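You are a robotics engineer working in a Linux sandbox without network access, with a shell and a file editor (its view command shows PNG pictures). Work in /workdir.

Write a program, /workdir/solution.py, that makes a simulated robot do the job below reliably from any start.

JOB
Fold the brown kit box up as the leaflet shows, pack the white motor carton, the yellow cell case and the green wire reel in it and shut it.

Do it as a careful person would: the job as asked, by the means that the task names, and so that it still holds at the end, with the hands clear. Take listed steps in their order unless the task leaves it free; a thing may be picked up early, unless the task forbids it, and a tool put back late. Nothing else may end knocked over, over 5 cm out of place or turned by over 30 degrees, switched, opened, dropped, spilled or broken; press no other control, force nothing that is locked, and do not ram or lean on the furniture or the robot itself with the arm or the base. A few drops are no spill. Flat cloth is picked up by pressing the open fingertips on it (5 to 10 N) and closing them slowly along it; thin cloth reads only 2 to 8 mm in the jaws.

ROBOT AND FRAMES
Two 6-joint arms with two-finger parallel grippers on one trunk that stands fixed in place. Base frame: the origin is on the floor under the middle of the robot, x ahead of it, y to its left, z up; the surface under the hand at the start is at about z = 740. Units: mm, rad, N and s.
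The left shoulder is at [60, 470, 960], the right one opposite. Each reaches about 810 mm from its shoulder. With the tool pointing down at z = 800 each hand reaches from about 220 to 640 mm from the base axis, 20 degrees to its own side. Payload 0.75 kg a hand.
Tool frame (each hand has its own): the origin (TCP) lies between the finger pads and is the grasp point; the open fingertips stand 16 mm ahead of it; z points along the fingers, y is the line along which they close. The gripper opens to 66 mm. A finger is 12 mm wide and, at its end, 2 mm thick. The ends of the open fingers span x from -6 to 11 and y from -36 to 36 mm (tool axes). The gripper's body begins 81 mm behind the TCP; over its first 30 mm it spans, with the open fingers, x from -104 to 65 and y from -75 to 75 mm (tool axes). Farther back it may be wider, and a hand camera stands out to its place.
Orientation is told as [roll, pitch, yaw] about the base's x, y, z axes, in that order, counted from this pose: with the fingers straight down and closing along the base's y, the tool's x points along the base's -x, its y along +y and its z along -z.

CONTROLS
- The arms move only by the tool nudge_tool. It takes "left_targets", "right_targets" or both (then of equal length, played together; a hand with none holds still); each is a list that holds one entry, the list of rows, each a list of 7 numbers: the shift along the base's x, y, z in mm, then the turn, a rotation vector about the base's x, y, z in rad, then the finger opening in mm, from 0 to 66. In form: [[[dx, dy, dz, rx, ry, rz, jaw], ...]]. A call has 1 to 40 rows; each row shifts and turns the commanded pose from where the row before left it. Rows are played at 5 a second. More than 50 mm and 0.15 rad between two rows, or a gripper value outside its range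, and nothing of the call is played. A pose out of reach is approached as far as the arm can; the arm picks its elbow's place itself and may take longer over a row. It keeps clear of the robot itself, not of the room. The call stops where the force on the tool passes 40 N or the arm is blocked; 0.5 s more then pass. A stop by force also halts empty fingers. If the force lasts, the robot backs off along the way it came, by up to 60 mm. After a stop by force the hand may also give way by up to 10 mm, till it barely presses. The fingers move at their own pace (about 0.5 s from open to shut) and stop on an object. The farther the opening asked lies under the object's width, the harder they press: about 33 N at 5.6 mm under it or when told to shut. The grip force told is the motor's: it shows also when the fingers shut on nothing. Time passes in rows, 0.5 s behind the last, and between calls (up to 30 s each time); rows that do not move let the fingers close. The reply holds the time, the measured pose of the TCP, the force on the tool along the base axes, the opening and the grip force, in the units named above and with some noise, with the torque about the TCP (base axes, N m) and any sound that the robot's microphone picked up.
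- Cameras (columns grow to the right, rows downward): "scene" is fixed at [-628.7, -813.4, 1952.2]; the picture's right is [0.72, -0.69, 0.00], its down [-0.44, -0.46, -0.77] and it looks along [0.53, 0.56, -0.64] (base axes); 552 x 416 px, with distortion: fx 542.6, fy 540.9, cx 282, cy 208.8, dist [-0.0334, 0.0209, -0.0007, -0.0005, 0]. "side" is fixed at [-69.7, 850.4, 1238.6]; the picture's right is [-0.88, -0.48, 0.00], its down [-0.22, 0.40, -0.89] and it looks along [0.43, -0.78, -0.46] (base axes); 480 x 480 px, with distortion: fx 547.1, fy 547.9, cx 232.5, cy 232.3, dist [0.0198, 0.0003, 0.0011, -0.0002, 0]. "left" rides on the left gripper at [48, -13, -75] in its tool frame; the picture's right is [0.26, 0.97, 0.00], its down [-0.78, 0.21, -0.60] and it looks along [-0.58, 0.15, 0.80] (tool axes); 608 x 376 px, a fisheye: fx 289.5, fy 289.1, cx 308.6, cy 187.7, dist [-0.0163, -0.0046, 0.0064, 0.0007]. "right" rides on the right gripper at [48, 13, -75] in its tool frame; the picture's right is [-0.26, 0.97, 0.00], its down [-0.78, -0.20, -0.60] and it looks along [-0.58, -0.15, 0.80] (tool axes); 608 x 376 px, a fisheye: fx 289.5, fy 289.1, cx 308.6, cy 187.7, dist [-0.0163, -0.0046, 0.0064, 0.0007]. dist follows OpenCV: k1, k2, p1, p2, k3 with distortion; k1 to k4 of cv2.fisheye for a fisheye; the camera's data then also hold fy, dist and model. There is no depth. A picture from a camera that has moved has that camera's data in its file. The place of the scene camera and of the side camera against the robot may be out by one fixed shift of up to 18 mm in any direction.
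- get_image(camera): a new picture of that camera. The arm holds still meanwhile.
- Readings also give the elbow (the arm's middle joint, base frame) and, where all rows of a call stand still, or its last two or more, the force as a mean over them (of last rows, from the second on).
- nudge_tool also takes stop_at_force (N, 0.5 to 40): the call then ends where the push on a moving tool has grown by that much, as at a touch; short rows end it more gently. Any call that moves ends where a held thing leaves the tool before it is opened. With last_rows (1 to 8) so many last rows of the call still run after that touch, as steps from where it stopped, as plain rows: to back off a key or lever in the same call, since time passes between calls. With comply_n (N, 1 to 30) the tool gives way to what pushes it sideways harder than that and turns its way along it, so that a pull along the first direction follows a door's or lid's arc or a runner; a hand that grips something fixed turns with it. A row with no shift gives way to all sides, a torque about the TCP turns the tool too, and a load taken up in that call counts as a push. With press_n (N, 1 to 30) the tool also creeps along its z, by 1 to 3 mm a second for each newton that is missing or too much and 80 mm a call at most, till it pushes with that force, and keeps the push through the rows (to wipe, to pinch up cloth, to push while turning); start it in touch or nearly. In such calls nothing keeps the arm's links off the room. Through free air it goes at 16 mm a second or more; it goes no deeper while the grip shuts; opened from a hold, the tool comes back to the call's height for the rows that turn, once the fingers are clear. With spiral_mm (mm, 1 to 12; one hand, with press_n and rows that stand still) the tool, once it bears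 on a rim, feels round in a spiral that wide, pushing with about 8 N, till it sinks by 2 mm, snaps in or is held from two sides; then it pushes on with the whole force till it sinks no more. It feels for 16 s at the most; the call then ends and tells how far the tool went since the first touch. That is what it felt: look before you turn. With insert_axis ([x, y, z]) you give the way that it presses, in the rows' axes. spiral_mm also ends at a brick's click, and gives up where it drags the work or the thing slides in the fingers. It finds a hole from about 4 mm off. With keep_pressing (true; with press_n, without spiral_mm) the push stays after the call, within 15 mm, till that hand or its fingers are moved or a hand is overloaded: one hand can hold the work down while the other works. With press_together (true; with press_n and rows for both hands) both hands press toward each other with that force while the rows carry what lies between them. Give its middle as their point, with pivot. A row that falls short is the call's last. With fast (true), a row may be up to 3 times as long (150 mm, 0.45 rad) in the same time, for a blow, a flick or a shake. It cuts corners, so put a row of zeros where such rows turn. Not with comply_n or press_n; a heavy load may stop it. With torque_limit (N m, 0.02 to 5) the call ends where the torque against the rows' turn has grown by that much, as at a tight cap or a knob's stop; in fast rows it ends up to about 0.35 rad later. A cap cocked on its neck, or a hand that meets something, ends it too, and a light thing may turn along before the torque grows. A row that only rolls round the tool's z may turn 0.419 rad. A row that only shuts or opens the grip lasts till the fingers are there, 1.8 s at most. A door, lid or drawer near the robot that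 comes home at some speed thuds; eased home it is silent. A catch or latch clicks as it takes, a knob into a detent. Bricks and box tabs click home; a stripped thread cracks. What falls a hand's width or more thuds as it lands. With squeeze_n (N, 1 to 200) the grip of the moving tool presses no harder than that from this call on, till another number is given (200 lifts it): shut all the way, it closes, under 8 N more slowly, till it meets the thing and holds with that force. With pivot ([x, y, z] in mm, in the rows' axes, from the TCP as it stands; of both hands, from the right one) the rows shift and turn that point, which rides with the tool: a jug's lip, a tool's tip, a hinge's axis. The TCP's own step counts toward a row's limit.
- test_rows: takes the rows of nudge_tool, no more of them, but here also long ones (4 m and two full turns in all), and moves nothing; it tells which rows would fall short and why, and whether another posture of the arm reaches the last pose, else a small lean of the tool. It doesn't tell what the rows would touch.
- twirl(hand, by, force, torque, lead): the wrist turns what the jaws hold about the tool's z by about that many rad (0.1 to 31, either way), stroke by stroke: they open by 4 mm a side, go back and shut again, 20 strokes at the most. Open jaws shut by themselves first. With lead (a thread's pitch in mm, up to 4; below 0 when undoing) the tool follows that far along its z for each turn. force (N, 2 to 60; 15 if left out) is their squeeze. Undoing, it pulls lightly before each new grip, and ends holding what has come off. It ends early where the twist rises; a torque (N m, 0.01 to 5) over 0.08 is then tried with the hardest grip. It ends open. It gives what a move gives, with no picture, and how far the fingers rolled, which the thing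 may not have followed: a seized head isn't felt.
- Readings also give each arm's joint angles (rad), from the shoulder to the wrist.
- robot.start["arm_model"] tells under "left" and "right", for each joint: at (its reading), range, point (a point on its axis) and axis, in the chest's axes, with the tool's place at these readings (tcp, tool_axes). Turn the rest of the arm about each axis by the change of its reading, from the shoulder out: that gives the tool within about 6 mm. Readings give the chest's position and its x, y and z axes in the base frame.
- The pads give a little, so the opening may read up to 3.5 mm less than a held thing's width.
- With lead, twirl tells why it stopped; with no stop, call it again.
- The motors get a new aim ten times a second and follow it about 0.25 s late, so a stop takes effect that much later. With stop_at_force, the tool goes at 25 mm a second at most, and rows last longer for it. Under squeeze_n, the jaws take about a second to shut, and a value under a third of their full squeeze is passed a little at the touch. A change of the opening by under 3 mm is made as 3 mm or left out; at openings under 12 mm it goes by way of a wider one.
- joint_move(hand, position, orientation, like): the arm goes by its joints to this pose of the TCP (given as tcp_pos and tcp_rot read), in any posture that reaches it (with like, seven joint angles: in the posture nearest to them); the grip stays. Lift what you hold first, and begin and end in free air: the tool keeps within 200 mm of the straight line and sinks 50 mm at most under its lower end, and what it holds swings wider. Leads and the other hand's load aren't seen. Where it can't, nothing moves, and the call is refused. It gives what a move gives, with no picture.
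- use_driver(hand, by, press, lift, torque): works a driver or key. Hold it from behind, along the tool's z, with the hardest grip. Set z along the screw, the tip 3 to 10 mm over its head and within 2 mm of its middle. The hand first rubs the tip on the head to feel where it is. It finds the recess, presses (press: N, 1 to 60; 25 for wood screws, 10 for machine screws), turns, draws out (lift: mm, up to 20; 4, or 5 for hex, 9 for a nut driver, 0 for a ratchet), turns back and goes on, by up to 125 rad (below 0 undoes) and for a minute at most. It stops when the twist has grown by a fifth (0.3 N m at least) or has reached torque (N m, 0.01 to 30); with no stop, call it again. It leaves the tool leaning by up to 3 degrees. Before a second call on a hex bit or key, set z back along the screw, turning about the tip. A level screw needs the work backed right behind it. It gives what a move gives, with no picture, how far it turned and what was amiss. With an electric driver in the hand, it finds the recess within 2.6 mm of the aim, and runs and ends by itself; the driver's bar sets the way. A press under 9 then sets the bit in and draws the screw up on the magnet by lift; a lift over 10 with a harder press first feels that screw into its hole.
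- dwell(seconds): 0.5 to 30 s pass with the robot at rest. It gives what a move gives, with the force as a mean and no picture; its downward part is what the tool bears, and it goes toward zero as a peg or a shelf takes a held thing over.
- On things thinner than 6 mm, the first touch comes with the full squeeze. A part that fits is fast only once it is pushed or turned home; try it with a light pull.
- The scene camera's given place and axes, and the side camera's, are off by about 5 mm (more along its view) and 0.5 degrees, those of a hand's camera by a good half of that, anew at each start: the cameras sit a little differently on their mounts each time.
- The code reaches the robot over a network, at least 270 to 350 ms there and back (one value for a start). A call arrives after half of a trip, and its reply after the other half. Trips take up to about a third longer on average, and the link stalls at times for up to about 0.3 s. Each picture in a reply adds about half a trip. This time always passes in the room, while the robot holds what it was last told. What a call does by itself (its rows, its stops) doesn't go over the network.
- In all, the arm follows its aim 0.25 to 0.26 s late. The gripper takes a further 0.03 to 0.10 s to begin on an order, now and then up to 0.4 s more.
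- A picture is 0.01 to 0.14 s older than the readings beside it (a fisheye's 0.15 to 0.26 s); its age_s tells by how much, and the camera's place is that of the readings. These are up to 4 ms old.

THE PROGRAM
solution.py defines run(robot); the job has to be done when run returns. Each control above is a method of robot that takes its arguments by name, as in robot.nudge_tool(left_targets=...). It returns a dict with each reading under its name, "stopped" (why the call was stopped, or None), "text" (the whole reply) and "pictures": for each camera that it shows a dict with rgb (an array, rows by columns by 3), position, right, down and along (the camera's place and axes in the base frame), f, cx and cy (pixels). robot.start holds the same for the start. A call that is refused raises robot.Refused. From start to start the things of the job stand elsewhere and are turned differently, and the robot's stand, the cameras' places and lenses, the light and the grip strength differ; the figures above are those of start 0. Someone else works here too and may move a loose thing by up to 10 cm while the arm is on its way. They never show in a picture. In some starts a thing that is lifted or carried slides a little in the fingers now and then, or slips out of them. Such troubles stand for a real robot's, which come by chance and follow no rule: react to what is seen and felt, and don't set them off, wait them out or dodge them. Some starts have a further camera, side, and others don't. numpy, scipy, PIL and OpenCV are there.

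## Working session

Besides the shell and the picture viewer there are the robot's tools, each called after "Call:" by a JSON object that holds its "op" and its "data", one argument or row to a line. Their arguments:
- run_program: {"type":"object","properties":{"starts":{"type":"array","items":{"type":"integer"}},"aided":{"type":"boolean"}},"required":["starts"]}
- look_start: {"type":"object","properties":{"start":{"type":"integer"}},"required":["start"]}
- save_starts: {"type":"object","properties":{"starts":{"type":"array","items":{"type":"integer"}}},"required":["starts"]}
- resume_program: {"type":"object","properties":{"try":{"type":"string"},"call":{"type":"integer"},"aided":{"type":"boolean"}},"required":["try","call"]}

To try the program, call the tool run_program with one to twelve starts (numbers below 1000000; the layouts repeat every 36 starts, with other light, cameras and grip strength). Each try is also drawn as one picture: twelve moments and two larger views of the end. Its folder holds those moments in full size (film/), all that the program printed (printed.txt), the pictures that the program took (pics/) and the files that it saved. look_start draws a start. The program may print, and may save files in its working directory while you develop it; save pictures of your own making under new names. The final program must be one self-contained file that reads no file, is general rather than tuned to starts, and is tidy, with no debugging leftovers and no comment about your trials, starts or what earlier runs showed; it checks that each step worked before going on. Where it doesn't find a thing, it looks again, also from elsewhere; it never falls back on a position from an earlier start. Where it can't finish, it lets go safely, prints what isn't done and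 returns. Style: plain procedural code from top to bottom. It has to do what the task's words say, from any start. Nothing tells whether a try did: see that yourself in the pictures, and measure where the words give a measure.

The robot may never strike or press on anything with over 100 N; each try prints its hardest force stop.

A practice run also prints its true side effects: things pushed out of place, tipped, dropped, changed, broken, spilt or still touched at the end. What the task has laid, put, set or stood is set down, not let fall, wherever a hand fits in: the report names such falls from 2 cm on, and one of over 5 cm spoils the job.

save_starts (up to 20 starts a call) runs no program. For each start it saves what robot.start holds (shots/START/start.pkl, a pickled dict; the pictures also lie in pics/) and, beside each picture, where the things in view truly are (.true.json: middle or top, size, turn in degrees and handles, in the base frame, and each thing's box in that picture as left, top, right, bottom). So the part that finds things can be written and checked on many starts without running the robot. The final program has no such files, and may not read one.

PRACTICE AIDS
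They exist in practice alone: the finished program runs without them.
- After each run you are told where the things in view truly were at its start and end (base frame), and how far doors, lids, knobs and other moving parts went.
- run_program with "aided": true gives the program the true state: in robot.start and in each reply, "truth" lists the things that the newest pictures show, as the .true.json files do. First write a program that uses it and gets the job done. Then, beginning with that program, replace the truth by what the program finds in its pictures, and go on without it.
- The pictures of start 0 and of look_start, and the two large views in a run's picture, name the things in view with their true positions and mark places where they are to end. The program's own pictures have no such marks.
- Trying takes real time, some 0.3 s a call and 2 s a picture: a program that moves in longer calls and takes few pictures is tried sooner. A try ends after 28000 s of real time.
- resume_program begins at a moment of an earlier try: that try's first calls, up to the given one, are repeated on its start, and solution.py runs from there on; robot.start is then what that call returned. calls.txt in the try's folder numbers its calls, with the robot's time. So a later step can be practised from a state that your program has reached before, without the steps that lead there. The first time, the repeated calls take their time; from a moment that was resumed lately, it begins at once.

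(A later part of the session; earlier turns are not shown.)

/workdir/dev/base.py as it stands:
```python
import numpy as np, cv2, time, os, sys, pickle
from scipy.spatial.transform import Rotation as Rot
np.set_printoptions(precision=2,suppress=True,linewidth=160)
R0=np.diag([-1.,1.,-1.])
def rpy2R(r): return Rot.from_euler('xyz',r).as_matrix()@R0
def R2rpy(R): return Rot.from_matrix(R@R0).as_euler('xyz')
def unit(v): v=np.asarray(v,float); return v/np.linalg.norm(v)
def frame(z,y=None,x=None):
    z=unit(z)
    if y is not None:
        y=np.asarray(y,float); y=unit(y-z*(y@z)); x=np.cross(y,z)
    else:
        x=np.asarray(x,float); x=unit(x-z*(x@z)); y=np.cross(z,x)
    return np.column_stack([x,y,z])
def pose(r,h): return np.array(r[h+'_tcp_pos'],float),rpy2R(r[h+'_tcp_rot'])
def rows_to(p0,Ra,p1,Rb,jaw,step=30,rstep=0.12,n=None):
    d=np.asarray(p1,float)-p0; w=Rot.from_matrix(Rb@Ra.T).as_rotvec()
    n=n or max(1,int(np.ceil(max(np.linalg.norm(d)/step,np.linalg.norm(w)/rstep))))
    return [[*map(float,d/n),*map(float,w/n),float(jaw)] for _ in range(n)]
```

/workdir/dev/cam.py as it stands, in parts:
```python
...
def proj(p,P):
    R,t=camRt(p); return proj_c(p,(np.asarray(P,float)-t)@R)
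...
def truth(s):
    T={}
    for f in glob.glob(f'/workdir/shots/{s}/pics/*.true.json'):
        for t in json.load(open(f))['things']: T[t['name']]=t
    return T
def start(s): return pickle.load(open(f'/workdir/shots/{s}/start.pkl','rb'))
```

Call:
{"op": "run_program", "data": {
  "starts": [8],
  "aided": true
}}

```text
start 8: the program ran to its end; ended at 13 s after 11 calls; force stops 0; side effects: none; picture: runs/005_start8/film.png
truly, at the start (base frame, mm): brown kit box middle [441.0, 72.0, 741.0], turned 174.0 degrees; white motor carton middle [570.0, 294.0, 755.0], turned 59.0 degrees; brown kit box inside top [441.0, 70.0, 743.0], turned 174.0 degrees; yellow cell case middle [561.0, -455.0, 751.0], turned -21.0 degrees; green wire reel middle [534.0, 426.0, 754.0], turned -53.0 degrees; brown kit box right lid wing middle [317.0, -147.0, 741.0], turned to 0.0 degrees (shut 90.0, open 0.0); brown kit box right back ear middle [319.0, -32.0, 741.0], turned to 0.0 degrees (shut 90.0, open 0.0); brown kit box lid middle [418.0, -154.0, 741.0], turned to 0.0 degrees (shut 90.0, open 0.0); brown kit box back wall middle [429.0, -44.0, 741.0], turned to -0.0 degrees (shut 90.0, open 0.0); brown kit box right front ear middle [343.0, 200.0, 741.0], turned to -0.0 degrees (shut 90.0, open 0.0); brown kit box front wall middle [453.0, 188.0, 741.0], turned to -0.0 degrees (shut 90.0, open 0.0); brown kit box wall top middle [456.0, 215.0, 741.0], turned to -0.0 degrees (shut 90.0, open 0.0); brown kit box lid flap middle [407.0, -260.0, 741.0], turned to 0.0 degrees (shut 90.0, open 0.0); brown kit box inner wall middle [459.0, 243.0, 741.0], turned to 0.0 degrees (shut 90.0, open 0.0); brown kit box right side middle [330.0, 83.0,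 741.0], turned to 0.0 degrees (shut 90.0, open 0.0); brown kit box left lid wing middle [518.0, -168.0, 741.0], turned to 0.0 degrees (shut 90.0, open 0.0)
truly, at the end (base frame, mm): brown kit box middle [441.0, 72.0, 741.0], turned 174.0 degrees; white motor carton middle [570.0, 294.0, 755.0], turned 59.0 degrees; brown kit box inside top [441.0, 70.0, 743.0], turned 174.0 degrees; yellow cell case middle [561.0, -455.0, 751.0], turned -21.0 degrees; green wire reel middle [534.0, 426.0, 754.0], turned -53.0 degrees; brown kit box left front ear middle [564.0, 177.0, 741.0], turned to -0.0 degrees (shut 90.0, open 0.0); brown kit box front wall middle [453.0, 188.0, 741.0], turned to -0.0 degrees (shut 90.0, open 0.0); brown kit box wall top middle [456.0, 215.0, 741.0], turned to -0.0 degrees (shut 90.0, open 0.0); brown kit box left side middle [552.0, 61.0, 741.0], turned to 0.0 degrees (shut 90.0, open 0.0); brown kit box inner wall middle [459.0, 243.0, 741.0], turned to 0.0 degrees (shut 90.0, open 0.0); brown kit box right front ear middle [343.0, 200.0, 741.0], turned to -0.0 degrees (shut 90.0, open 0.0); brown kit box left back ear middle [540.0, -55.0, 741.0], turned to 0.0 degrees (shut 90.0, open 0.0); brown kit box lid flap middle [407.0, -260.0, 741.0], turned to 0.0 degrees (shut 90.0, open 0.0); brown kit box right side middle [330.0, 83.0, 741.0], turned to 0.0 degrees (shut 90.0, open 0.0); brown kit box back wall middle [429.0, -44.0, 741.0], turned to -0.0 degrees (shut 90.0, open 0.0); brown kit box right lid wing middle [317.0, -147.0, 741.0], turned to 0.0 degrees (shut 90.0, open 0.0)
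truly, parts that move: brown kit box right lid wing turns from 90 (shut) to 0 (open) degrees: 0 at the start, 0 to 0 on the way, 0 at the end; brown kit box right back ear turns from 90 (shut) to 0 (open) degrees: 0 at the start, 0 to 0 on the way, 0 at the end; brown kit box lid turns from 90 (shut) to 0 (open) degrees: 0 at the start, 0 to 0 on the way, 0 at the end; brown kit box back wall turns from 90 (shut) to 0 (open) degrees: -0 at the start, -0 to -0 on the way, -0 at the end; brown kit box right front ear turns from 90 (shut) to 0 (open) degrees: -0 at the start, -0 to -0 on the way, -0 at the end; brown kit box front wall turns from 90 (shut) to 0 (open) degrees: -0 at the start, -0 to -0 on the way, -0 at the end; brown kit box wall top turns from 90 (shut) to 0 (open) degrees: -0 at the start, -0 to -0 on the way, -0 at the end; brown kit box lid flap turns from 90 (shut) to 0 (open) degrees: 0 at the start, 0 to 0 on the way, 0 at the end
0], 'yaw': -21.0, 'tilt': 0, 'foot_top_z': [740.0, 762.0]}, {'name': 'green wire reel', 'centre': [534.0, 426.0, 754.0], 'size': [54.0, 54.0, 28.0], 'yaw': -53.0, 'tilt': 0, 'foot_top_z': [740.0, 768.0]}, {'name': 'brown kit box left front ear', 'centre': [564.0, 177.0, 741.0], 'handles': [[556.0, 201.0, 741.0]], 'moves': 'turns', 'axis': [0.99, -0.1, 0.0], 'pivot': [561.0, 148.0, 741.0], 'now': -0.0, 'shut_open': [90.0, 0.0]}, {'name': 'brown kit box front wall', 'centre': [453.0, 188.0, 741.0], 'moves': 'turns', 'axis': [0.99, -0.1, 0.0], 'pivot': [450.0, 163.0, 741.0], 'now': -0.0, 'shut_open': [90.0, 0.0]}, {'name': 'brown kit box wall top', 'centre': [456.0, 215.0, 741.0], 'moves': 'turns', 'axis': [0.99, -0.1, 0.0], 'pivot': [455.0, 212.0, 741.0], 'now': -0.0, 'shut_open': [90.0, 0.0]}, {'name': 'brown kit box left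 side', 'centre': [552.0, 61.0, 741.0], 'moves': 'turns', 'axis': [-0.1, -0.99, 0.0], 'pivot': [527.0, 63.0, 741.0], 'now': 0.0, 'shut_open': [90.0, 0.0]}, {'name': 'brown kit box inner wall', 'centre': [459.0, 243.0, 741.0], 'handles': [[460.0, 259.0, 741.0]], 'moves': 'turns', 'axis': [0.99, -0.1, 0.0], 'pivot': [456.0, 219.0, 741.0], 'now': 0.0, 'shut_open': [90.0, 0.0]}, {'name': 'brown kit box right front ear', 'centre': [343.0, 200.0, 741.0], 'handles': [[349.0, 222.0, 741.0]], 'moves': 'turns', 'axis': [0.99, -0.1, 0.0], 'pivot': [339.0, 171.0, 741.0], 'now': -0.0, 'shut_open': [90.0, 0.0]}, {'name': 'brown kit box left back ear', 'centre': [540.0, -55.0, 741.0], 'handles': [[528.0, -74.0, 741.0]], 'moves': 'turns', 'axis': [-0.99, 0.1, 0.0], 'pivot': [543.0, -27.0, 741.0], 'now': 0.0, 'shut_open': [90.0, 0.0]}, {'name': 'brown kit box lid flap', 'centre': [407.0, -260.0, 741.0], 'handles': [[405.0, -273.0, 741.0]], 'moves': 'turns', 'axis': [-0.99, 0.1, 0.0], 'pivot': [409.0, -240.0, 741.0], 'now': 0.0, 'shut_open': [90.0, 0.0]}, {'name': 'brown kit box right side', 'centre': [330.0, 83.0, 741.0], 'moves': 'turns', 'axis': [0.1, 0.99, 0.0], 'pivot': [355.0, 81.0, 741.0], 'now': 0.0, 'shut_open': [90.0, 0.0]}, {'name': 'brown kit box back wall', 'centre': [429.0, -44.0, 741.0], 'moves': 'turns', 'axis': [-0.99, 0.1, 0.0], 'pivot': [432.0, -19.0, 741.0], 'now': -0.0, 'shut_open': [90.0, 0.0]}, {'name': 'brown kit box right lid wing', 'centre': [317.0, -147.0, 741.0], 'handles': [[302.0, -157.0, 741.0]], 'moves': 'turns', 'axis': [0.1, 0.99, 0.0], 'pivot': [336.0, -146.0, 741.0], 'now': 0.0, 'shut_open': [90.0, 0.0]}], 'pictures': {}}
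```

```bash
cd /workdir/runs/005_start8; ls . pics; cat calls.txt; cut -c1-420 printed.txt | tail -n +5; python3 -c "
import cv2,numpy as np,glob
f=sorted(glob.glob('pics/*left.png')); print(f)
ims=[cv2.resize(cv2.imread(x)[::-1,::-1],None,fx=2.2,fy=2.2,interpolation=cv2.INTER_CUBIC) for x in f[-3:]]
cv2.imwrite('/workdir/m.png',np.vstack([ims[0],ims[2]]))"
```

```text
.:
calls.txt
film
film.png
pics
printed.txt
solution.py

pics:
000_left.json
000_left.png
000_right.json
000_right.png
000_scene.json
000_scene.png
000_side.json
000_side.png
006_left.json
006_left.png
008_left.json
008_left.png
010_left.json
010_left.png
011_scene.json
011_scene.png
1 2.3 s nudge_tool
2 3.4 s nudge_tool
3 4.5 s nudge_tool
4 7.6 s nudge_tool
5 8.0 s get_image
6 9.7 s nudge_tool
7 10.1 s get_image
8 11.5 s nudge_tool
9 11.8 s get_image
10 12.4 s get_image
11 12.9 s test_rows
go left [520, 230, 880] t 7.6 L [517.7, 228.2, 885.7] [-0.033, -0.927, -0.302] [1.5, -1.1, 3.0] R [329.5, -328.5, 1001.2] [0.0, 0.016, -0.002] [3.9, 2.8, 1.3] None [] wall 1.7
go left [590, 200, 900] t 9.7 L [547.1, 216.4, 887.1] [0.007, -0.902, -0.482] [-7.3, 1.9, 2.1] R [329.4, -328.5, 1001.2] [0.0, 0.016, -0.002] [4.2, 3.1, 1.0] None [] wall 2.9
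go left [580, 130, 900] t 11.5 L [556.8, 196.8, 889.2] [0.0, -0.902, -0.499] [-8.2, 3.6, 1.3] R [329.3, -328.6, 1001.2] [0.0, 0.016, -0.002] [4.6, 2.0, -0.2] None [] wall 3.8
taken dict_keys(['stopped', 'text', 'taken', 'truth', 'pictures']) 16
{'stopped': None, 'text': 'left hand would fall short: row 2 (row 2: the arm is stretched; short by 113.0 mm and 0.0 rad; no clear posture reaches the last pose from here)', 'left hand would fall short': 'row 2 (row 2: the arm is stretched; short by 113.0 mm and 0.0 rad; no clear posture reaches the last pose from here)', 'truth': [{'name': 'brown kit box', 'centre': [441.0, 72.0, 741.0], 'size': [173.0, 183.0, 3.0],
['pics/000_left.png', 'pics/006_left.png', 'pics/008_left.png', 'pics/010_left.png']
```

View /workdir/m.png

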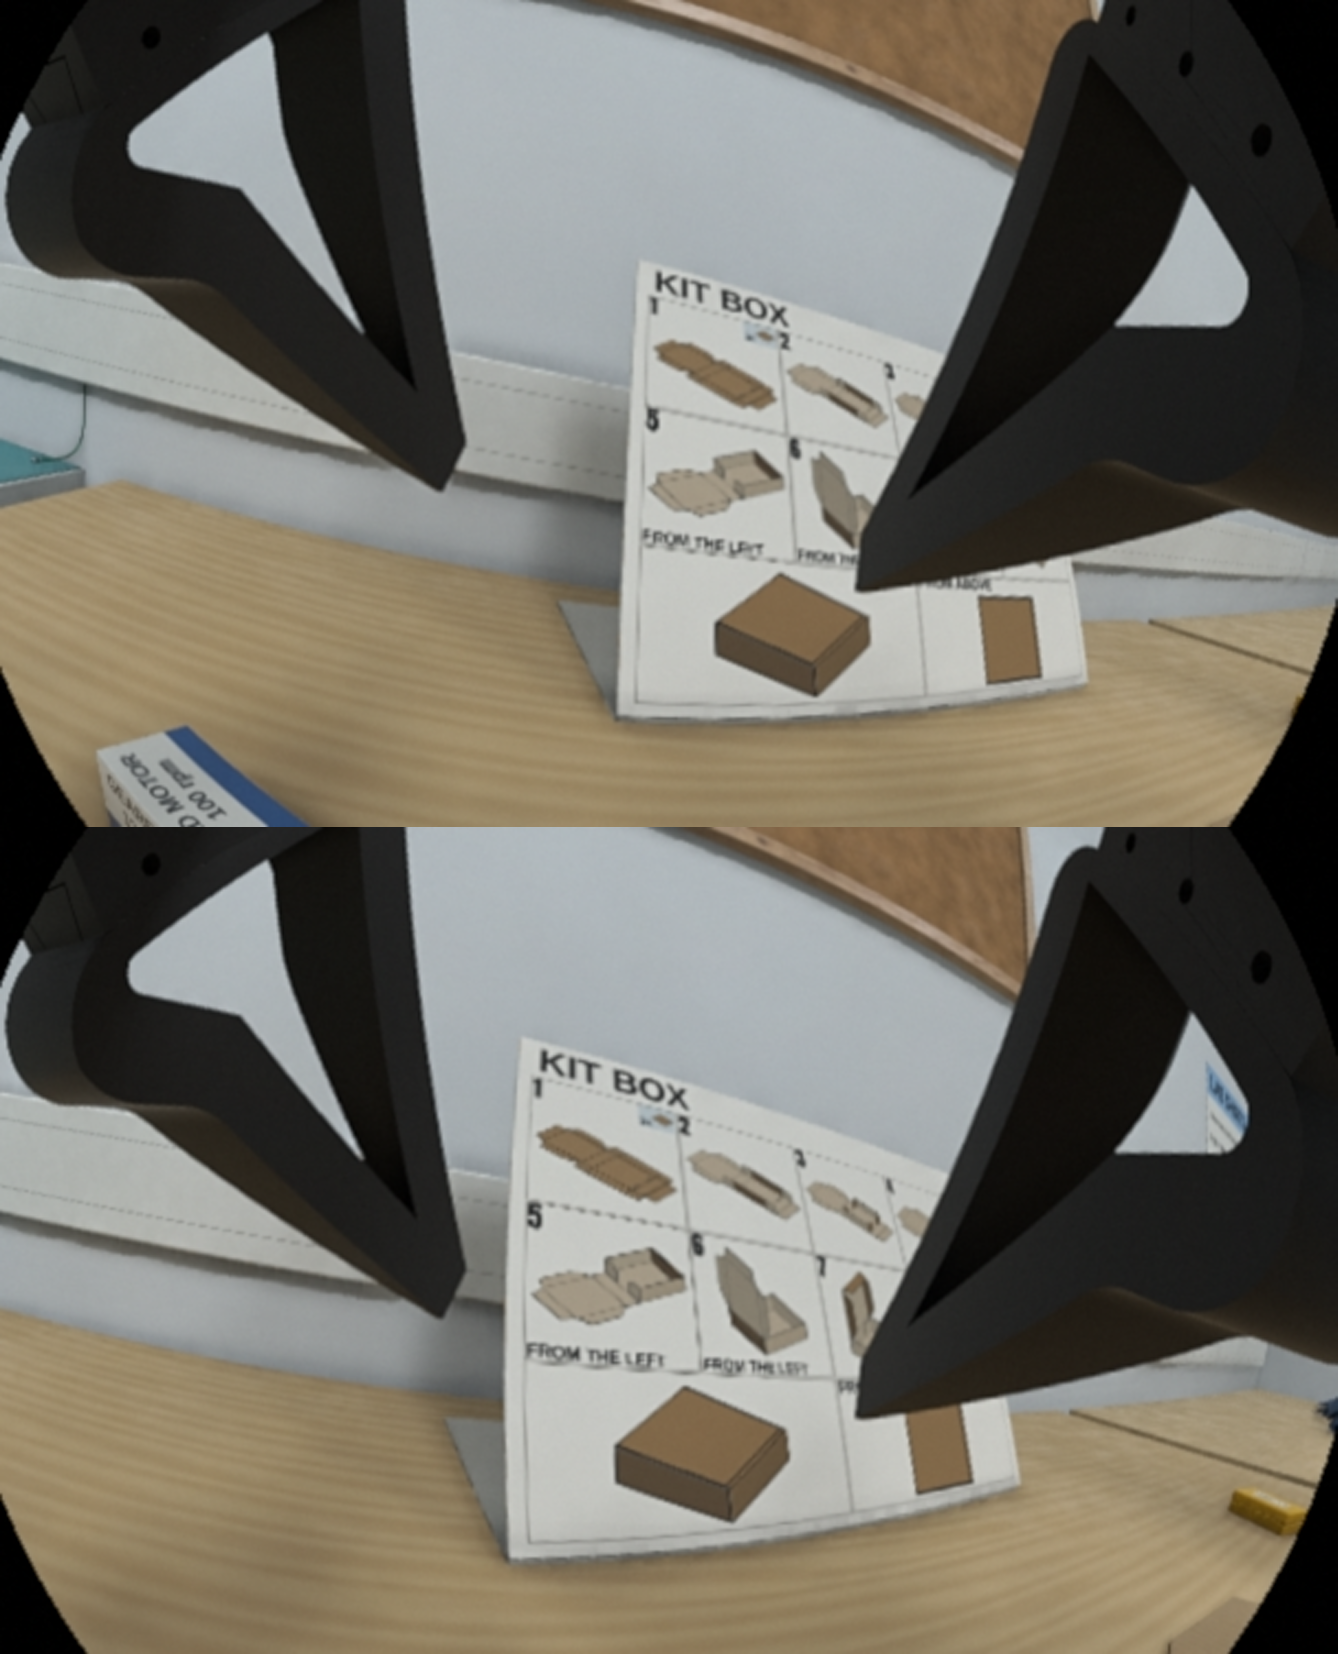

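```bash
cd /workdir; pip list 2>/dev/null | head -40; which gcc g++; cat >> dev/base.py <<'E'
SGN={'left':-1,'right':1}
QLO=np.array([-3.05433,-1.81514,0.03491,-3.05433,-1.8326,-3.05433]); QHI=np.array([3.05433,1.22173,3.10669,3.05433,2.19911,3.05433])
def Rx(a): c,s=np.cos(a),np.sin(a); return np.array([[1,0,0],[0,c,-s],[0,s,c]])
def Ry(a): c,s=np.cos(a),np.sin(a); return np.array([[c,0,s],[0,1,0],[-s,0,c]])
def Rz(a): c,s=np.cos(a),np.sin(a); return np.array([[c,-s,0],[s,c,0],[0,0,1]])
def shoulder(h): return np.array([60.,-470.*SGN[h],960.])
def fk(h,q,full=False):
    s=SGN[h]; A=Rz(s*q[0]); B=A@Ry(q[1]); C=B@Ry(q[2]); D=C@Rz(s*q[3]); E=D@Ry(q[4]); F=E@Rz(s*q[5])
    S=shoulder(h); e=S+B@[60,0,300]; w=e+C@[0,0,300]; p=w+F@[0,0,199.7]
    if full: return p,F,[S,S,e,w,w,w],[s*A[:,2],A[:,1],A[:,1],s*C[:,2],D[:,1],s*F[:,2]]
    return p,F
def ik(h,p,R,like=None):
    s=SGN[h]; w=np.asarray(p,float)-199.7*R[:,2]-shoulder(h)
    q1=np.arctan2(w[1],w[0]); rho=np.hypot(w[0],w[1]); d=np.linalg.norm(w); a=np.hypot(60,300)
    c=(d*d+a*a-300**2)/(2*d*a); c2=(d*d-a*a-300**2)/(2*a*300)
    if abs(c)>1 or abs(c2)>1: return None
    off=np.arctan2(60,300); q2=np.arctan2(rho,w[2])-np.arccos(c)-off; q3=np.arccos(c2)+off
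    M=(Rz(q1)@Ry(q2+q3)).T@R
    q5=np.arccos(np.clip(M[2,2],-1,1)); q4=np.arctan2(M[1,2],M[0,2]); q6=np.arctan2(M[2,1],-M[2,0])
    q=np.array([s*q1,q2,q3,s*q4,q5,s*q6])
    if like is not None:
        wr=lambda x:(x+np.pi)%(2*np.pi)-np.pi
        alt=np.array([q[0],q2,q3,wr(q[3]+np.pi),-q5,wr(q[5]+np.pi)])
        if np.abs(alt-like).sum()<np.abs(q-like).sum(): q=alt
    return q
def qof(r,h): return np.delete(np.array(r[h+'_joint angles'],float),2)
def lean(az,tilt,roll=0):
    """fingers pointing down, tilted toward heading az; roll 0: closing line level, hand camera underneath"""
    return Rz(az)@Ry(np.pi-tilt)@Rz(roll)
D=np.radians
E
cat > dev/rob.py <<'E'
from base import *
G={}
def log(*a):
    with open('log.txt','a') as f: print(*a,file=f)
def init(robot):
    G.update(robot=robot,r=robot.start,cmd={h:pose(robot.start,h) for h in SGN},jaw={h:robot.start[h+'_finger_gap'] for h in SGN},rec=[],n=0)
def save(): pickle.dump(G['rec'],open('rec.pkl','wb'))
def brief(r,h):
    p,R=pose(r,h); c,Rc=G['cmd'][h]
    return f"{h[0]} p{np.round(p,1)} p-c{np.round(p-c,1)} r{np.round(np.degrees(Rot.from_matrix(R@Rc.T).as_rotvec()),1)} F{np.round(r[h+'_force'],1)} g{r[h+'_finger_gap']}"
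def play(paths,tag='',**kw):
    """paths: {hand:[(p,R,jaw),...]} absolute commanded poses, one a row"""
    n=max(len(v) for v in paths.values())
    for k in range(0,n,40):
        args={}
        for h,v in paths.items():
            v=(v+[v[-1]]*n)[:n][k:k+40]; p0,Ra=G['cmd'][h]; rows=[]
            for p,R,j in v:
                rows.append([*map(float,p-p0),*map(float,Rot.from_matrix(R@Ra.T).as_rotvec()),float(j)]); p0,Ra=np.array(p,float),R
            args[h+'_targets']=[rows]; G['cmd'][h]=(p0,Ra); G['jaw'][h]=j
        r=G['r']=G['robot'].nudge_tool(**args,**kw); G['n']+=1
        extra=[l for l in r['text'].split('\n') if not l.startswith(('t:','left_','right_','chest','left joints','right joints'))]
        log(G['n'],tag,r['t'],' | '.join(brief(r,h) for h in paths),r['stopped'] or '',extra or '')
        G['rec'].append(dict(kind='move',tag=tag,r={k:v for k,v in r.items() if k not in('pictures','truth')},cmd=dict(G['cmd'])))
        if r['stopped']:
            for h in paths: G['cmd'][h]=pose(r,h)
            break
    return r
def line(a,b,jaw,step=30,rstep=0.12,n=None):
    d=np.asarray(b[0],float)-a[0]; w=Rot.from_matrix(b[1]@a[1].T).as_rotvec()
    n=n or max(1,int(np.ceil(max(np.linalg.norm(d)/step,np.linalg.norm(w)/rstep))))
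    return [(a[0]+d*i/n,Rot.from_rotvec(w*i/n).as_matrix()@a[1],jaw) for i in range(1,n+1)]
def go(h,p=None,R=None,jaw=None,tag='',step=30,hold=0,**kw):
    a=G['cmd'][h]; p=a[0] if p is None else np.array(p,float); R=a[1] if R is None else R
    jaw=G['jaw'][h] if jaw is None else jaw
    return play({h:line(a,(p,R),jaw,step)+[(p,R,jaw)]*hold},tag,**kw)
def snap(c,tag=''):
    q=G['robot'].get_image(camera=c); G['n']+=1; p=q['pictures'][c]
    T={t['name']:t for t in q.get('truth',[])}
    G['rec'].append(dict(kind='pic',tag=tag,cam=c,pic=dict(p),truth=T,r={k:v for k,v in G['r'].items() if k not in('pictures','truth')},n=G['n']))
    if T:
        b=T.get('brown kit box',{})
        log(G['n'],'PIC',c,tag,b.get('centre'),b.get('yaw'),b.get('tilt'),{''.join(w[0] for w in n[14:].split()):t['now'] for n,t in T.items() if abs(t.get('now',0))>0.9})
    return p,T
E
cat > solution.py <<'E'
import sys; sys.path.insert(0,'/workdir/dev')
from rob import *
def run(robot):
    init(robot)
    T={t['name']:t for t in robot.start['truth']}; c=np.array(T['brown kit box']['centre'])
    for h in ['left','right']:
        s=SGN[h]; o='right' if h=='left' else 'left'
        go(o,[300,s*330,1000],R0)
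        for (dx,dy,z,az,tilt,roll,jaw) in [(-20,-60,950,0,0,0,66),(-60,-60,880,0,0,0,0),(-20,-120,850,50,0,0,0),(-20,-40,830,50,25,0,0),(0,0,800,55,40,0,0),(40,-40,830,55,30,60,0),(40,-60,850,55,15,120,0),(-60,-60,830,55,30,-60,0),(-60,-100,850,55,15,-120,0),(-60,-100,850,0,20,0,0),(0,-80,850,90,20,0,0),(0,-80,800,90,0,0,66)]:
            p=np.array([c[0]+dx,s*dy,z]); R=lean(s*D(az),D(tilt),s*D(roll))
            go(h,p,R,jaw,hold=2); snap(h)
        go(h,[300,-s*250,950],R0,66)
    # gripper shape
    go('left',[380,90,900],lean(D(-90),D(0)),0)
    for yaw,jaw in [(0,66),(0,0),(90,0)]:
        go('right',[380,-90,900],lean(D(yaw),0),jaw,hold=2)
        go('left',[380,110,900],lean(D(-90),D(50)),66,hold=2); snap('left','shape')
    save()
E
python3 - <<'E'
import sys; sys.path.insert(0,'/workdir/dev')
from base import *
from cam import *
st=start(0)
for h in SGN:
    q=np.delete(st['arm_model'][h]['at'],2); p,R=fk(h,q); print(p,st['arm_model'][h]['tcp'],ik(h,p,R)-q)
c=[398,-18]
for (dx,dy,z,az,tilt,roll,jaw) in [(-20,-60,950,0,0,0,66),(-60,-60,880,0,0,0,0),(-20,-120,850,50,0,0,0),(-20,-40,830,50,25,0,0),(0,0,800,55,40,0,0),(40,-40,830,55,30,60,0),(40,-60,850,55,15,120,0),(-60,-60,830,55,30,-60,0),(-60,-100,850,55,15,-120,0),(-60,-100,850,0,20,0,0),(0,-80,850,90,20,0,0),(0,-80,800,90,0,0,66)]:
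    print(ik('right',[c[0]+dx,dy,z],lean(D(az),D(tilt),D(roll))))
print(ik('left',[380,110,900],lean(D(-90),D(50))))
E
```

```text
[ 338.42  394.29 1061.66] [338.1, 394.4, 101.5] [ 0.  0. -0.  0.  0.  0.]
[286.25  42.82 943.55] [286.2, 42.5, -16.1] [ 0.  0. -0.  0.  0.  0.]
[ 0.91  0.6   1.04 -0.    1.49  0.91]
[ 0.97  0.57  1.34 -0.    1.23  0.97]
[ 0.83  0.54  1.5   0.    1.1  -0.04]
[ 0.95  0.54  1.65 -0.06  0.52  0.12]
[ 0.94  0.67  1.66  0.09  0.12 -0.1 ]
[0.83 0.62 1.54 0.15 0.47 0.8 ]
[0.81 0.66 1.32 0.05 0.91 1.92]
[ 0.98  0.42  1.91 -0.03  0.29 -1.  ]
[ 0.92  0.38  1.81  0.02  0.69 -2.14]
[ 1.06  0.43  1.75 -0.41  0.83  1.32]
[ 0.76  0.54  1.55  0.34  0.84 -1.01]
[ 0.86  0.76  1.29  0.    1.09 -0.71]
[ 0.57  0.33  1.95  1.25  0.75 -1.93]which: no gcc in (/usr/local/sbin:/usr/local/bin:/usr/sbin:/usr/bin:/sbin:/bin)
which: no g++ in (/usr/local/sbin:/usr/local/bin:/usr/sbin:/usr/bin:/sbin:/bin)
```

Call:
{"op": "run_program", "data": {
  "starts": [14],
  "aided": true
}}

```text
start 14: the program crashed; ended at 0 s after 1 calls; force stops 0; side effects: none; picture: runs/006_start14/film.png
truly, at the start (base frame, mm): brown kit box middle [398.0, -18.0, 741.0], turned 173.0 degrees; white motor carton middle [512.0, 276.0, 755.0], turned -154.0 degrees; brown kit box inside top [398.0, -20.0, 743.0], turned 173.0 degrees; yellow cell case middle [334.0, -409.0, 751.0], turned -22.0 degrees; green wire reel middle [361.0, 366.0, 754.0], turned 20.0 degrees; brown kit box back wall middle [385.0, -133.0, 741.0], turned to -0.0 degrees (shut 90.0, open 0.0); brown kit box right back ear middle [274.0, -120.0, 741.0], turned to 0.0 degrees (shut 90.0, open 0.0); brown kit box right front ear middle [301.0, 111.0, 741.0], turned to -0.0 degrees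 (shut 90.0, open 0.0); brown kit box inner wall middle [418.0, 153.0, 741.0], turned to 0.0 degrees (shut 90.0, open 0.0); brown kit box wall top middle [415.0, 125.0, 741.0], turned to -0.0 degrees (shut 90.0, open 0.0); brown kit box front wall middle [411.0, 98.0, 741.0], turned to -0.0 degrees (shut 90.0, open 0.0); brown kit box lid middle [372.0, -244.0, 741.0], turned to 0.0 degrees (shut 90.0, open 0.0); brown kit box right lid wing middle [271.0, -235.0, 741.0], turned to 0.0 degrees (shut 90.0, open 0.0); brown kit box right side middle [288.0, -5.0, 741.0], turned to 0.0 degrees (shut 90.0, open 0.0); brown kit box left back ear middle [495.0, -146.0, 741.0], turned to 0.0 degrees (shut 90.0, open 0.0); brown kit box left lid wing middle [472.0, -259.0, 741.0], turned to 0.0 degrees (shut 90.0, open 0.0)
truly, at the end (base frame, mm): brown kit box middle [398.0, -18.0, 741.0], turned 173.0 degrees; white motor carton middle [512.0, 276.0, 755.0], turned -154.0 degrees; brown kit box inside top [398.0, -20.0, 743.0], turned 173.0 degrees; yellow cell case middle [334.0, -409.0, 751.0], turned -22.0 degrees; green wire reel middle [361.0, 366.0, 754.0], turned 20.0 degrees; brown kit box back wall middle [385.0, -133.0, 741.0], turned to -0.0 degrees (shut 90.0, open 0.0); brown kit box right back ear middle [274.0, -120.0, 741.0], turned to 0.0 degrees (shut 90.0, open 0.0); brown kit box right front ear middle [301.0, 111.0, 741.0], turned to -0.0 degrees (shut 90.0, open 0.0); brown kit box inner wall middle [418.0, 153.0, 741.0], turned to 0.0 degrees (shut 90.0, open 0.0); brown kit box wall top middle [415.0, 125.0, 741.0], turned to -0.0 degrees (shut 90.0, open 0.0); brown kit box front wall middle [411.0, 98.0, 741.0], turned to -0.0 degrees (shut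 90.0, open 0.0); brown kit box lid middle [372.0, -244.0, 741.0], turned to 0.0 degrees (shut 90.0, open 0.0); brown kit box right lid wing middle [271.0, -235.0, 741.0], turned to 0.0 degrees (shut 90.0, open 0.0); brown kit box right side middle [288.0, -5.0, 741.0], turned to 0.0 degrees (shut 90.0, open 0.0); brown kit box left back ear middle [495.0, -146.0, 741.0], turned to 0.0 degrees (shut 90.0, open 0.0); brown kit box left lid wing middle [472.0, -259.0, 741.0], turned to 0.0 degrees (shut 90.0, open 0.0)
truly, parts that move: brown kit box back wall turns from 90 (shut) to 0 (open) degrees: -0 at the start, -0 to -0 on the way, -0 at the end; brown kit box right back ear turns from 90 (shut) to 0 (open) degrees: 0 at the start, 0 to 0 on the way, 0 at the end; brown kit box right front ear turns from 90 (shut) to 0 (open) degrees: -0 at the start, -0 to -0 on the way, -0 at the end; brown kit box inner wall turns from 90 (shut) to 0 (open) degrees: 0 at the start, 0 to 0 on the way, 0 at the end; brown kit box wall top turns from 90 (shut) to 0 (open) degrees: -0 at the start, -0 to -0 on the way, -0 at the end; brown kit box front wall turns from 90 (shut) to 0 (open) degrees: -0 at the start, -0 to -0 on the way, -0 at the end; brown kit box lid turns from 90 (shut) to 0 (open) degrees: 0 at the start, 0 to 0 on the way, 0 at the end; brown kit box right lid wing turns from 90 (shut) to 0 (open) degrees: 0 at the start, 0 to 0 on the way, 0 at the end
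Traceback (most recent call last):
  File "solution.py", line 8, in run
    go(o,[300,s*330,1000],R0)
    ~~^^^^^^^^^^^^^^^^^^^^^^^
  File "/workdir/dev/rob.py", line 36, in go
    return play({h:line(a,(p,R),jaw,step)+[(p,R,jaw)]*hold},tag,**kw)
  File "/workdir/dev/rob.py", line 21, in play
    r=G['r']=G['robot'].nudge_tool(**args,**kw); G['n']+=1
             ~~~~~~~~~~~~~~~~~~~~~^^^^^^^^^^^^^
Refused: 66.1 is not a number from 0 to 66
```

```bash
cd /workdir; sed -i "s/jaw={h:robot.start\[h+'_finger_gap'\] for h in SGN}/jaw={h:float(np.clip(robot.start[h+'_finger_gap'],0,66)) for h in SGN}/" dev/rob.py
cat > dev/mock.py <<'E'
import sys,runpy,os,json,glob,copy
sys.path.insert(0,'/workdir/dev')
from base import *
import cam
class Mock:
    class Refused(Exception): pass
    def __init__(s,st,T):
        s.start=dict(st); s.start['truth']=s.T=T; s.P={h:pose(st,h) for h in SGN}; s.q={h:qof(st,h) for h in SGN}; s.n=0; s.t=0; s.j={h:66 for h in SGN}
    def rep(s):
        r={k:v for k,v in s.start.items() if k!='pictures'}; r['text']=''; r['t']=round(s.t,1); r['pictures']={}
        for h in SGN: r[h+'_tcp_pos']=list(s.P[h][0]); r[h+'_tcp_rot']=list(R2rpy(s.P[h][1])); r[h+'_joint angles']=list(np.insert(s.q[h],2,0)); r[h+'_finger_gap']=s.j[h]
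        return r
    def nudge_tool(s,**kw):
        s.n+=1
        for h in SGN:
            rows=kw.get(h+'_targets')
            if not rows: continue
            rows=rows[0]; assert 1<=len(rows)<=40; bad=set(); s.t+=len(rows)*.2
            for r in rows:
                assert np.linalg.norm(r[:3])<=50 and np.linalg.norm(r[3:6])<=.15 and 0<=r[6]<=66,(s.n,r)
                p,R=s.P[h]; s.P[h]=(p+r[:3],Rot.from_rotvec(r[3:6]).as_matrix()@R); q=ik(h,*s.P[h],like=s.q[h]); s.j[h]=r[6]
                if q is None: bad.add('reach'); continue
                if (q<QLO+.02).any() or (q>QHI-.02).any(): bad.add('limit%s'%np.where((q<QLO+.02)|(q>QHI-.02))[0])
                if np.abs(q-s.q[h]).max()>.35: bad.add('fast')
                if abs(q[4])<.2: bad.add('singular')
                s.q[h]=q
            if bad: print('call',s.n,h,bad,s.P[h][0],s.q[h])
        return s.rep()
    def dwell(s,seconds): s.n+=1; return s.rep()
    def get_image(s,camera): s.n+=1; return dict(pictures={camera:s.start['pictures'][camera]},truth=s.T,text='')
if __name__=='__main__':
    n=int(sys.argv[1]); os.makedirs('/tmp/mock',exist_ok=True); os.chdir('/tmp/mock'); open('log.txt','w')
    m=Mock(cam.start(n),list(cam.truth(n).values())); runpy.run_path('/workdir/solution.py')['run'](m); print('ok',m.n,'calls',m.t)
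E
sed -i 's/(0,0,800,55,40,0,0)/(0,0,800,55,30,0,0)/' solution.py; python3 dev/mock.py 14
```

```text
ok 62 calls 77.6
```

Call:
{"op": "run_program", "data": {
  "starts": [14],
  "aided": true
}}

```text
start 14: the program ran to its end; ended at 120 s after 62 calls; force stops 0; side effects: none; picture: runs/007_start14/film.png
truly, at the start (base frame, mm): brown kit box middle [398.0, -18.0, 741.0], turned 173.0 degrees; white motor carton middle [512.0, 276.0, 755.0], turned -154.0 degrees; brown kit box inside top [398.0, -20.0, 743.0], turned 173.0 degrees; yellow cell case middle [334.0, -409.0, 751.0], turned -22.0 degrees; green wire reel middle [361.0, 366.0, 754.0], turned 20.0 degrees; brown kit box back wall middle [385.0, -133.0, 741.0], turned to -0.0 degrees (shut 90.0, open 0.0); brown kit box right back ear middle [274.0, -120.0, 741.0], turned to 0.0 degrees (shut 90.0, open 0.0); brown kit box right front ear middle [301.0, 111.0, 741.0], turned to -0.0 degrees (shut 90.0, open 0.0); brown kit box inner wall middle [418.0, 153.0, 741.0], turned to 0.0 degrees (shut 90.0, open 0.0); brown kit box wall top middle [415.0, 125.0, 741.0], turned to -0.0 degrees (shut 90.0, open 0.0); brown kit box front wall middle [411.0, 98.0, 741.0], turned to -0.0 degrees (shut 90.0, open 0.0); brown kit box lid middle [372.0, -244.0, 741.0], turned to 0.0 degrees (shut 90.0, open 0.0); brown kit box right lid wing middle [271.0, -235.0, 741.0], turned to 0.0 degrees (shut 90.0, open 0.0); brown kit box right side middle [288.0, -5.0, 741.0], turned to 0.0 degrees (shut 90.0, open 0.0); brown kit box left back ear middle [495.0, -146.0, 741.0], turned to 0.0 degrees (shut 90.0, open 0.0); brown kit box left lid wing middle [472.0, -259.0, 741.0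], turned to 0.0 degrees (shut 90.0, open 0.0)
truly, at the end (base frame, mm): brown kit box middle [398.0, -18.0, 741.0], turned 173.0 degrees; white motor carton middle [512.0, 276.0, 755.0], turned -154.0 degrees; brown kit box inside top [398.0, -20.0, 743.0], turned 173.0 degrees; yellow cell case middle [334.0, -409.0, 751.0], turned -22.0 degrees; green wire reel middle [361.0, 366.0, 754.0], turned 20.0 degrees; brown kit box front wall middle [411.0, 98.0, 741.0], turned to -0.0 degrees (shut 90.0, open 0.0); brown kit box wall top middle [415.0, 125.0, 741.0], turned to -0.0 degrees (shut 90.0, open 0.0); brown kit box inner wall middle [418.0, 153.0, 741.0], turned to 0.0 degrees (shut 90.0, open 0.0); brown kit box back wall middle [385.0, -133.0, 741.0], turned to -0.0 degrees (shut 90.0, open 0.0); brown kit box right front ear middle [301.0, 111.0, 741.0], turned to -0.0 degrees (shut 90.0, open 0.0); brown kit box right back ear middle [274.0, -120.0, 741.0], turned to 0.0 degrees (shut 90.0, open 0.0); brown kit box left back ear middle [495.0, -146.0, 741.0], turned to 0.0 degrees (shut 90.0, open 0.0); brown kit box right side middle [288.0, -5.0, 741.0], turned to 0.0 degrees (shut 90.0, open 0.0); brown kit box left front ear middle [522.0, 86.0, 741.0], turned to -0.0 degrees (shut 90.0, open 0.0); brown kit box left side middle [508.0, -31.0, 741.0], turned to 0.0 degrees (shut 90.0, open 0.0); brown kit box lid middle [372.0, -244.0, 741.0], turned to 0.0 degrees (shut 90.0, open 0.0)
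truly, parts that move: brown kit box back wall turns from 90 (shut) to 0 (open) degrees: -0 at the start, -0 to -0 on the way, -0 at the end; brown kit box right back ear turns from 90 (shut) to 0 (open) degrees: 0 at the start, 0 to 0 on the way, 0 at the end; brown kit box right front ear turns from 90 (shut) to 0 (open) degrees: -0 at the start, -0 to -0 on the way, -0 at the end; brown kit box inner wall turns from 90 (shut) to 0 (open) degrees: 0 at the start, 0 to 0 on the way, 0 at the end; brown kit box wall top turns from 90 (shut) to 0 (open) degrees: -0 at the start, -0 to -0 on the way, -0 at the end; brown kit box front wall turns from 90 (shut) to 0 (open) degrees: -0 at the start, -0 to -0 on the way, -0 at the end; brown kit box lid turns from 90 (shut) to 0 (open) degrees: 0 at the start, 0 to 0 on the way, 0 at the end; brown kit box right lid wing turns from 90 (shut) to 0 (open) degrees: 0 at the start, 0 to 0 on the way, 0 at the end
```

```bash
cd /workdir/runs/007_start14; grep -v PIC log.txt | head -20 | cut -c1-170; python3 -c "
import cv2,numpy as np,pickle
R=[x for x in pickle.load(open('rec.pkl','rb')) if x['kind']=='pic']
ims=[x['pic']['rgb'][:,:,::-1] for x in R]
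sel=[ims[i] for i in (0,1,3,5,8,11,24,25,26)]
cv2.imwrite('/workdir/m.png',np.vstack([np.hstack(sel[i*3:i*3+3]) for i in range(3)]))"
```

```text
1  2.1 r p[ 300.6 -328.1 1000.7] p-c[0.6 1.9 0.7] r[-0.2  0.8  0. ] F[6.4 5.4 2.1] g66.1  
2  4.4 l p[376.   63.2 951.3] p-c[-2.   3.2  1.3] r[-0.  -0.1 -0.1] F[-7.3 10.2 -2.1] g66.1  
4  6.7 l p[336.5  63.8 866.6] p-c[ -1.5   3.8 -13.4] r[ 1.3  0.8 -0. ] F[ 6.2 -9.6 -1.2] g0.0  
6  10.0 l p[373.8 123.6 836.1] p-c[ -4.2   3.6 -13.9] r[0.7 1.8 0.2] F[ 8.1 -9.1 -1.7] g0.0  
8  12.5 l p[375.5  44.2 821.7] p-c[-2.5  4.2 -8.3] r[ 0.7  1.3 -0.3] F[ 4.5 -5.8 -1. ] g0.0  
10  14.7 l p[394.7   5.2 800.2] p-c[-3.3  5.2  0.2] r[ 0.1  1.  -0.2] F[-4.1  7.8  2.9] g0.0  
12  18.1 l p[432.   44.  809.4] p-c[ -6.    4.  -20.6] r[ 1.3  1.2 -0. ] F[ 4.4 -4.4 -4.3] g0.0  
14  21.7 l p[434.4  61.7 849.6] p-c[-3.6  1.7 -0.4] r[ 1.1 -0.5  0. ] F[-8.   7.9  0.3] g0.0  
16  28.8 l p[334.5  62.8 818.1] p-c[ -3.5   2.8 -11.9] r[ 1.9  2.5 -0.6] F[ 4.3 -7.1 -2.8] g0.0  
18  32.3 l p[332.1 104.4 836.2] p-c[ -5.9   4.4 -13.8] r[ 3.2  2.8 -0.2] F[-0.8  0.2 -4.6] g0.0  
20  39.2 l p[335.6 103.4 852.8] p-c[-2.4  3.4  2.8] r[-0.  -0.3 -0.4] F[-3.9  8.3  1.2] g0.0  
22  43.7 l p[393.6  82.5 851.8] p-c[-4.4  2.5  1.8] r[-0.1  1.5 -0.7] F[-4.8  2.9  0.9] g0.0  
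24  46.0 l p[395.6  83.2 802.2] p-c[-2.4  3.2  2.2] r[-0.3  1.4  0.1] F[-6.6  8.5  1.2] g66.1  
26  50.3 l p[299.4 245.9 947.9] p-c[-0.6 -4.1 -2.1] r[-0.1  0.2 -0.5] F[ 5.3 -5.7 -0.9] g66.1  
27  51.9 l p[ 298.8  327.8 1000.5] p-c[-1.2 -2.2  0.5] r[-0.3  0.2 -0.1] F[ 5.5 -3.9  1.1] g66.1  
28  55.1 r p[378.7 -61.9 951.5] p-c[ 0.7 -1.9  1.5] r[ 0.4 -0.2 -0.1] F[ -7.8 -11.5  -3.1] g66.1  
30  57.4 r p[337.1 -63.  866.9] p-c[ -0.9  -3.  -13.1] r[-1.5  0.7 -0.3] F[ 7.6  9.5 -0.8] g0.0  
32  60.7 r p[ 374.4 -123.9  836.8] p-c[ -3.6  -3.9 -13.2] r[-0.9  2.   0. ] F[ 6.4  7.3 -2.3] g0.0  
34  63.2 r p[376.7 -45.2 821.7] p-c[-1.3 -5.2 -8.3] r[-0.5  1.3  0.5] F[ 4.6  5.  -1. ] g0.0  
36  65.3 r p[394.5  -6.2 800.4] p-c[-3.5 -6.2  0.4] r[-0.   1.3  0.5] F[-5.8 -6.9  2.7] g0.0  
```

View /workdir/m.png

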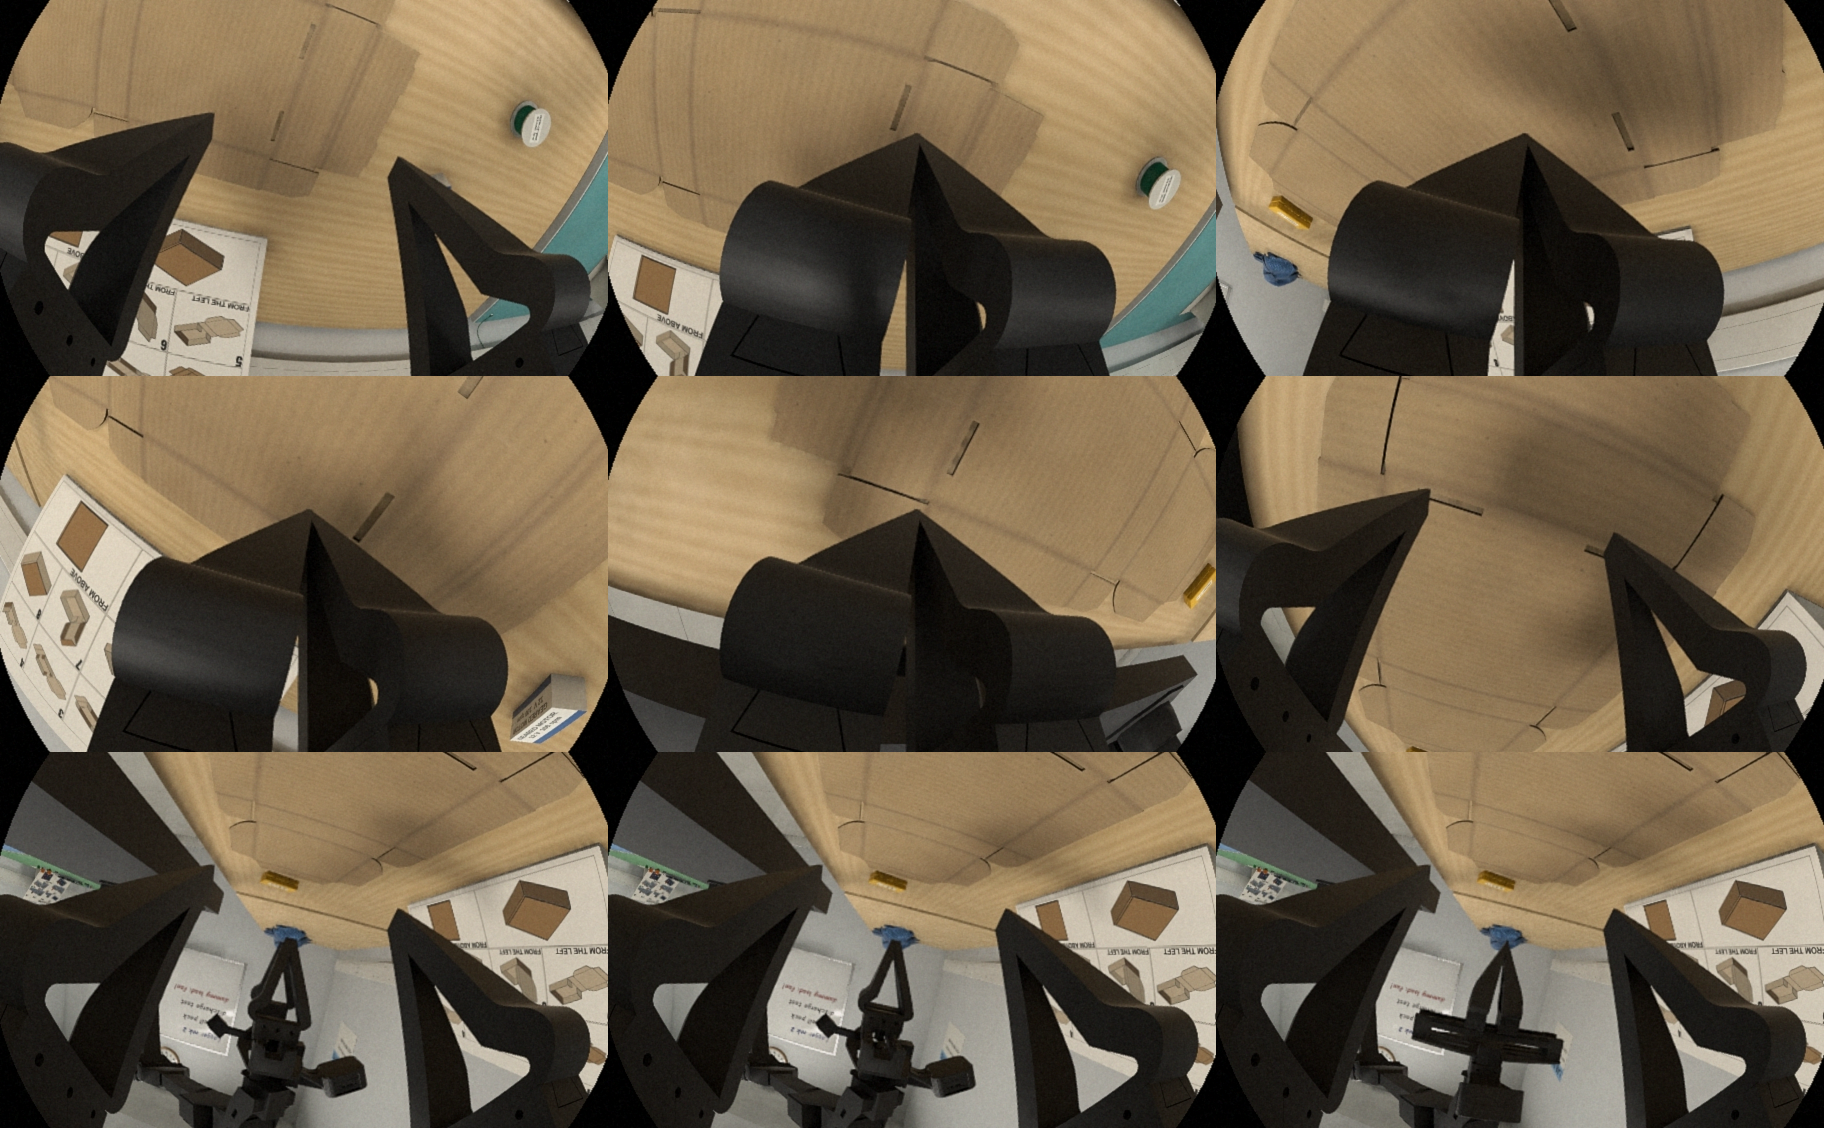

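```bash
cd /workdir/runs/007_start14; cat > /tmp/a.py <<'E'
import sys; sys.path.insert(0,'/workdir/dev')
from base import *; from cam import *
R=[x for x in pickle.load(open('rec.pkl','rb')) if x['kind']=='pic']
out=[]
for i,ax in ((25,0),(26,1)):
    x=R[i]; p,Rt=pose(x['r'],'right'); k=3
    Z,U=np.meshgrid(np.arange(-220,40,1/k),np.arange(-130,110,1/k),indexing='ij')
    P=p+Z[...,None]*Rt[:,2]+U[...,None]*Rt[:,ax]
    uv=proj(x['pic'],P).astype(np.float32); im=cv2.remap(x['pic']['rgb'],uv[...,0],uv[...,1],cv2.INTER_CUBIC)
    im=(255*(im/255.)**0.6).astype(np.uint8)[:,:,::-1].copy()
    for z in range(-220,40,20):
        cv2.line(im,(0,(z+220)*k),(2000,(z+220)*k),(0,200,255),1); cv2.putText(im,str(z),(0,(z+220)*k),0,.5,(0,0,255),1)
    for u in range(-120,110,20):
        cv2.line(im,((u+130)*k,0),((u+130)*k,2000),(0,200,255),1); cv2.putText(im,str(u),((u+130)*k,775),0,.5,(0,0,255),1)
    out.append(im)
cv2.imwrite('/workdir/m.png',np.hstack(out))
E
python3 /tmp/a.py
```

```text
(no output)
```

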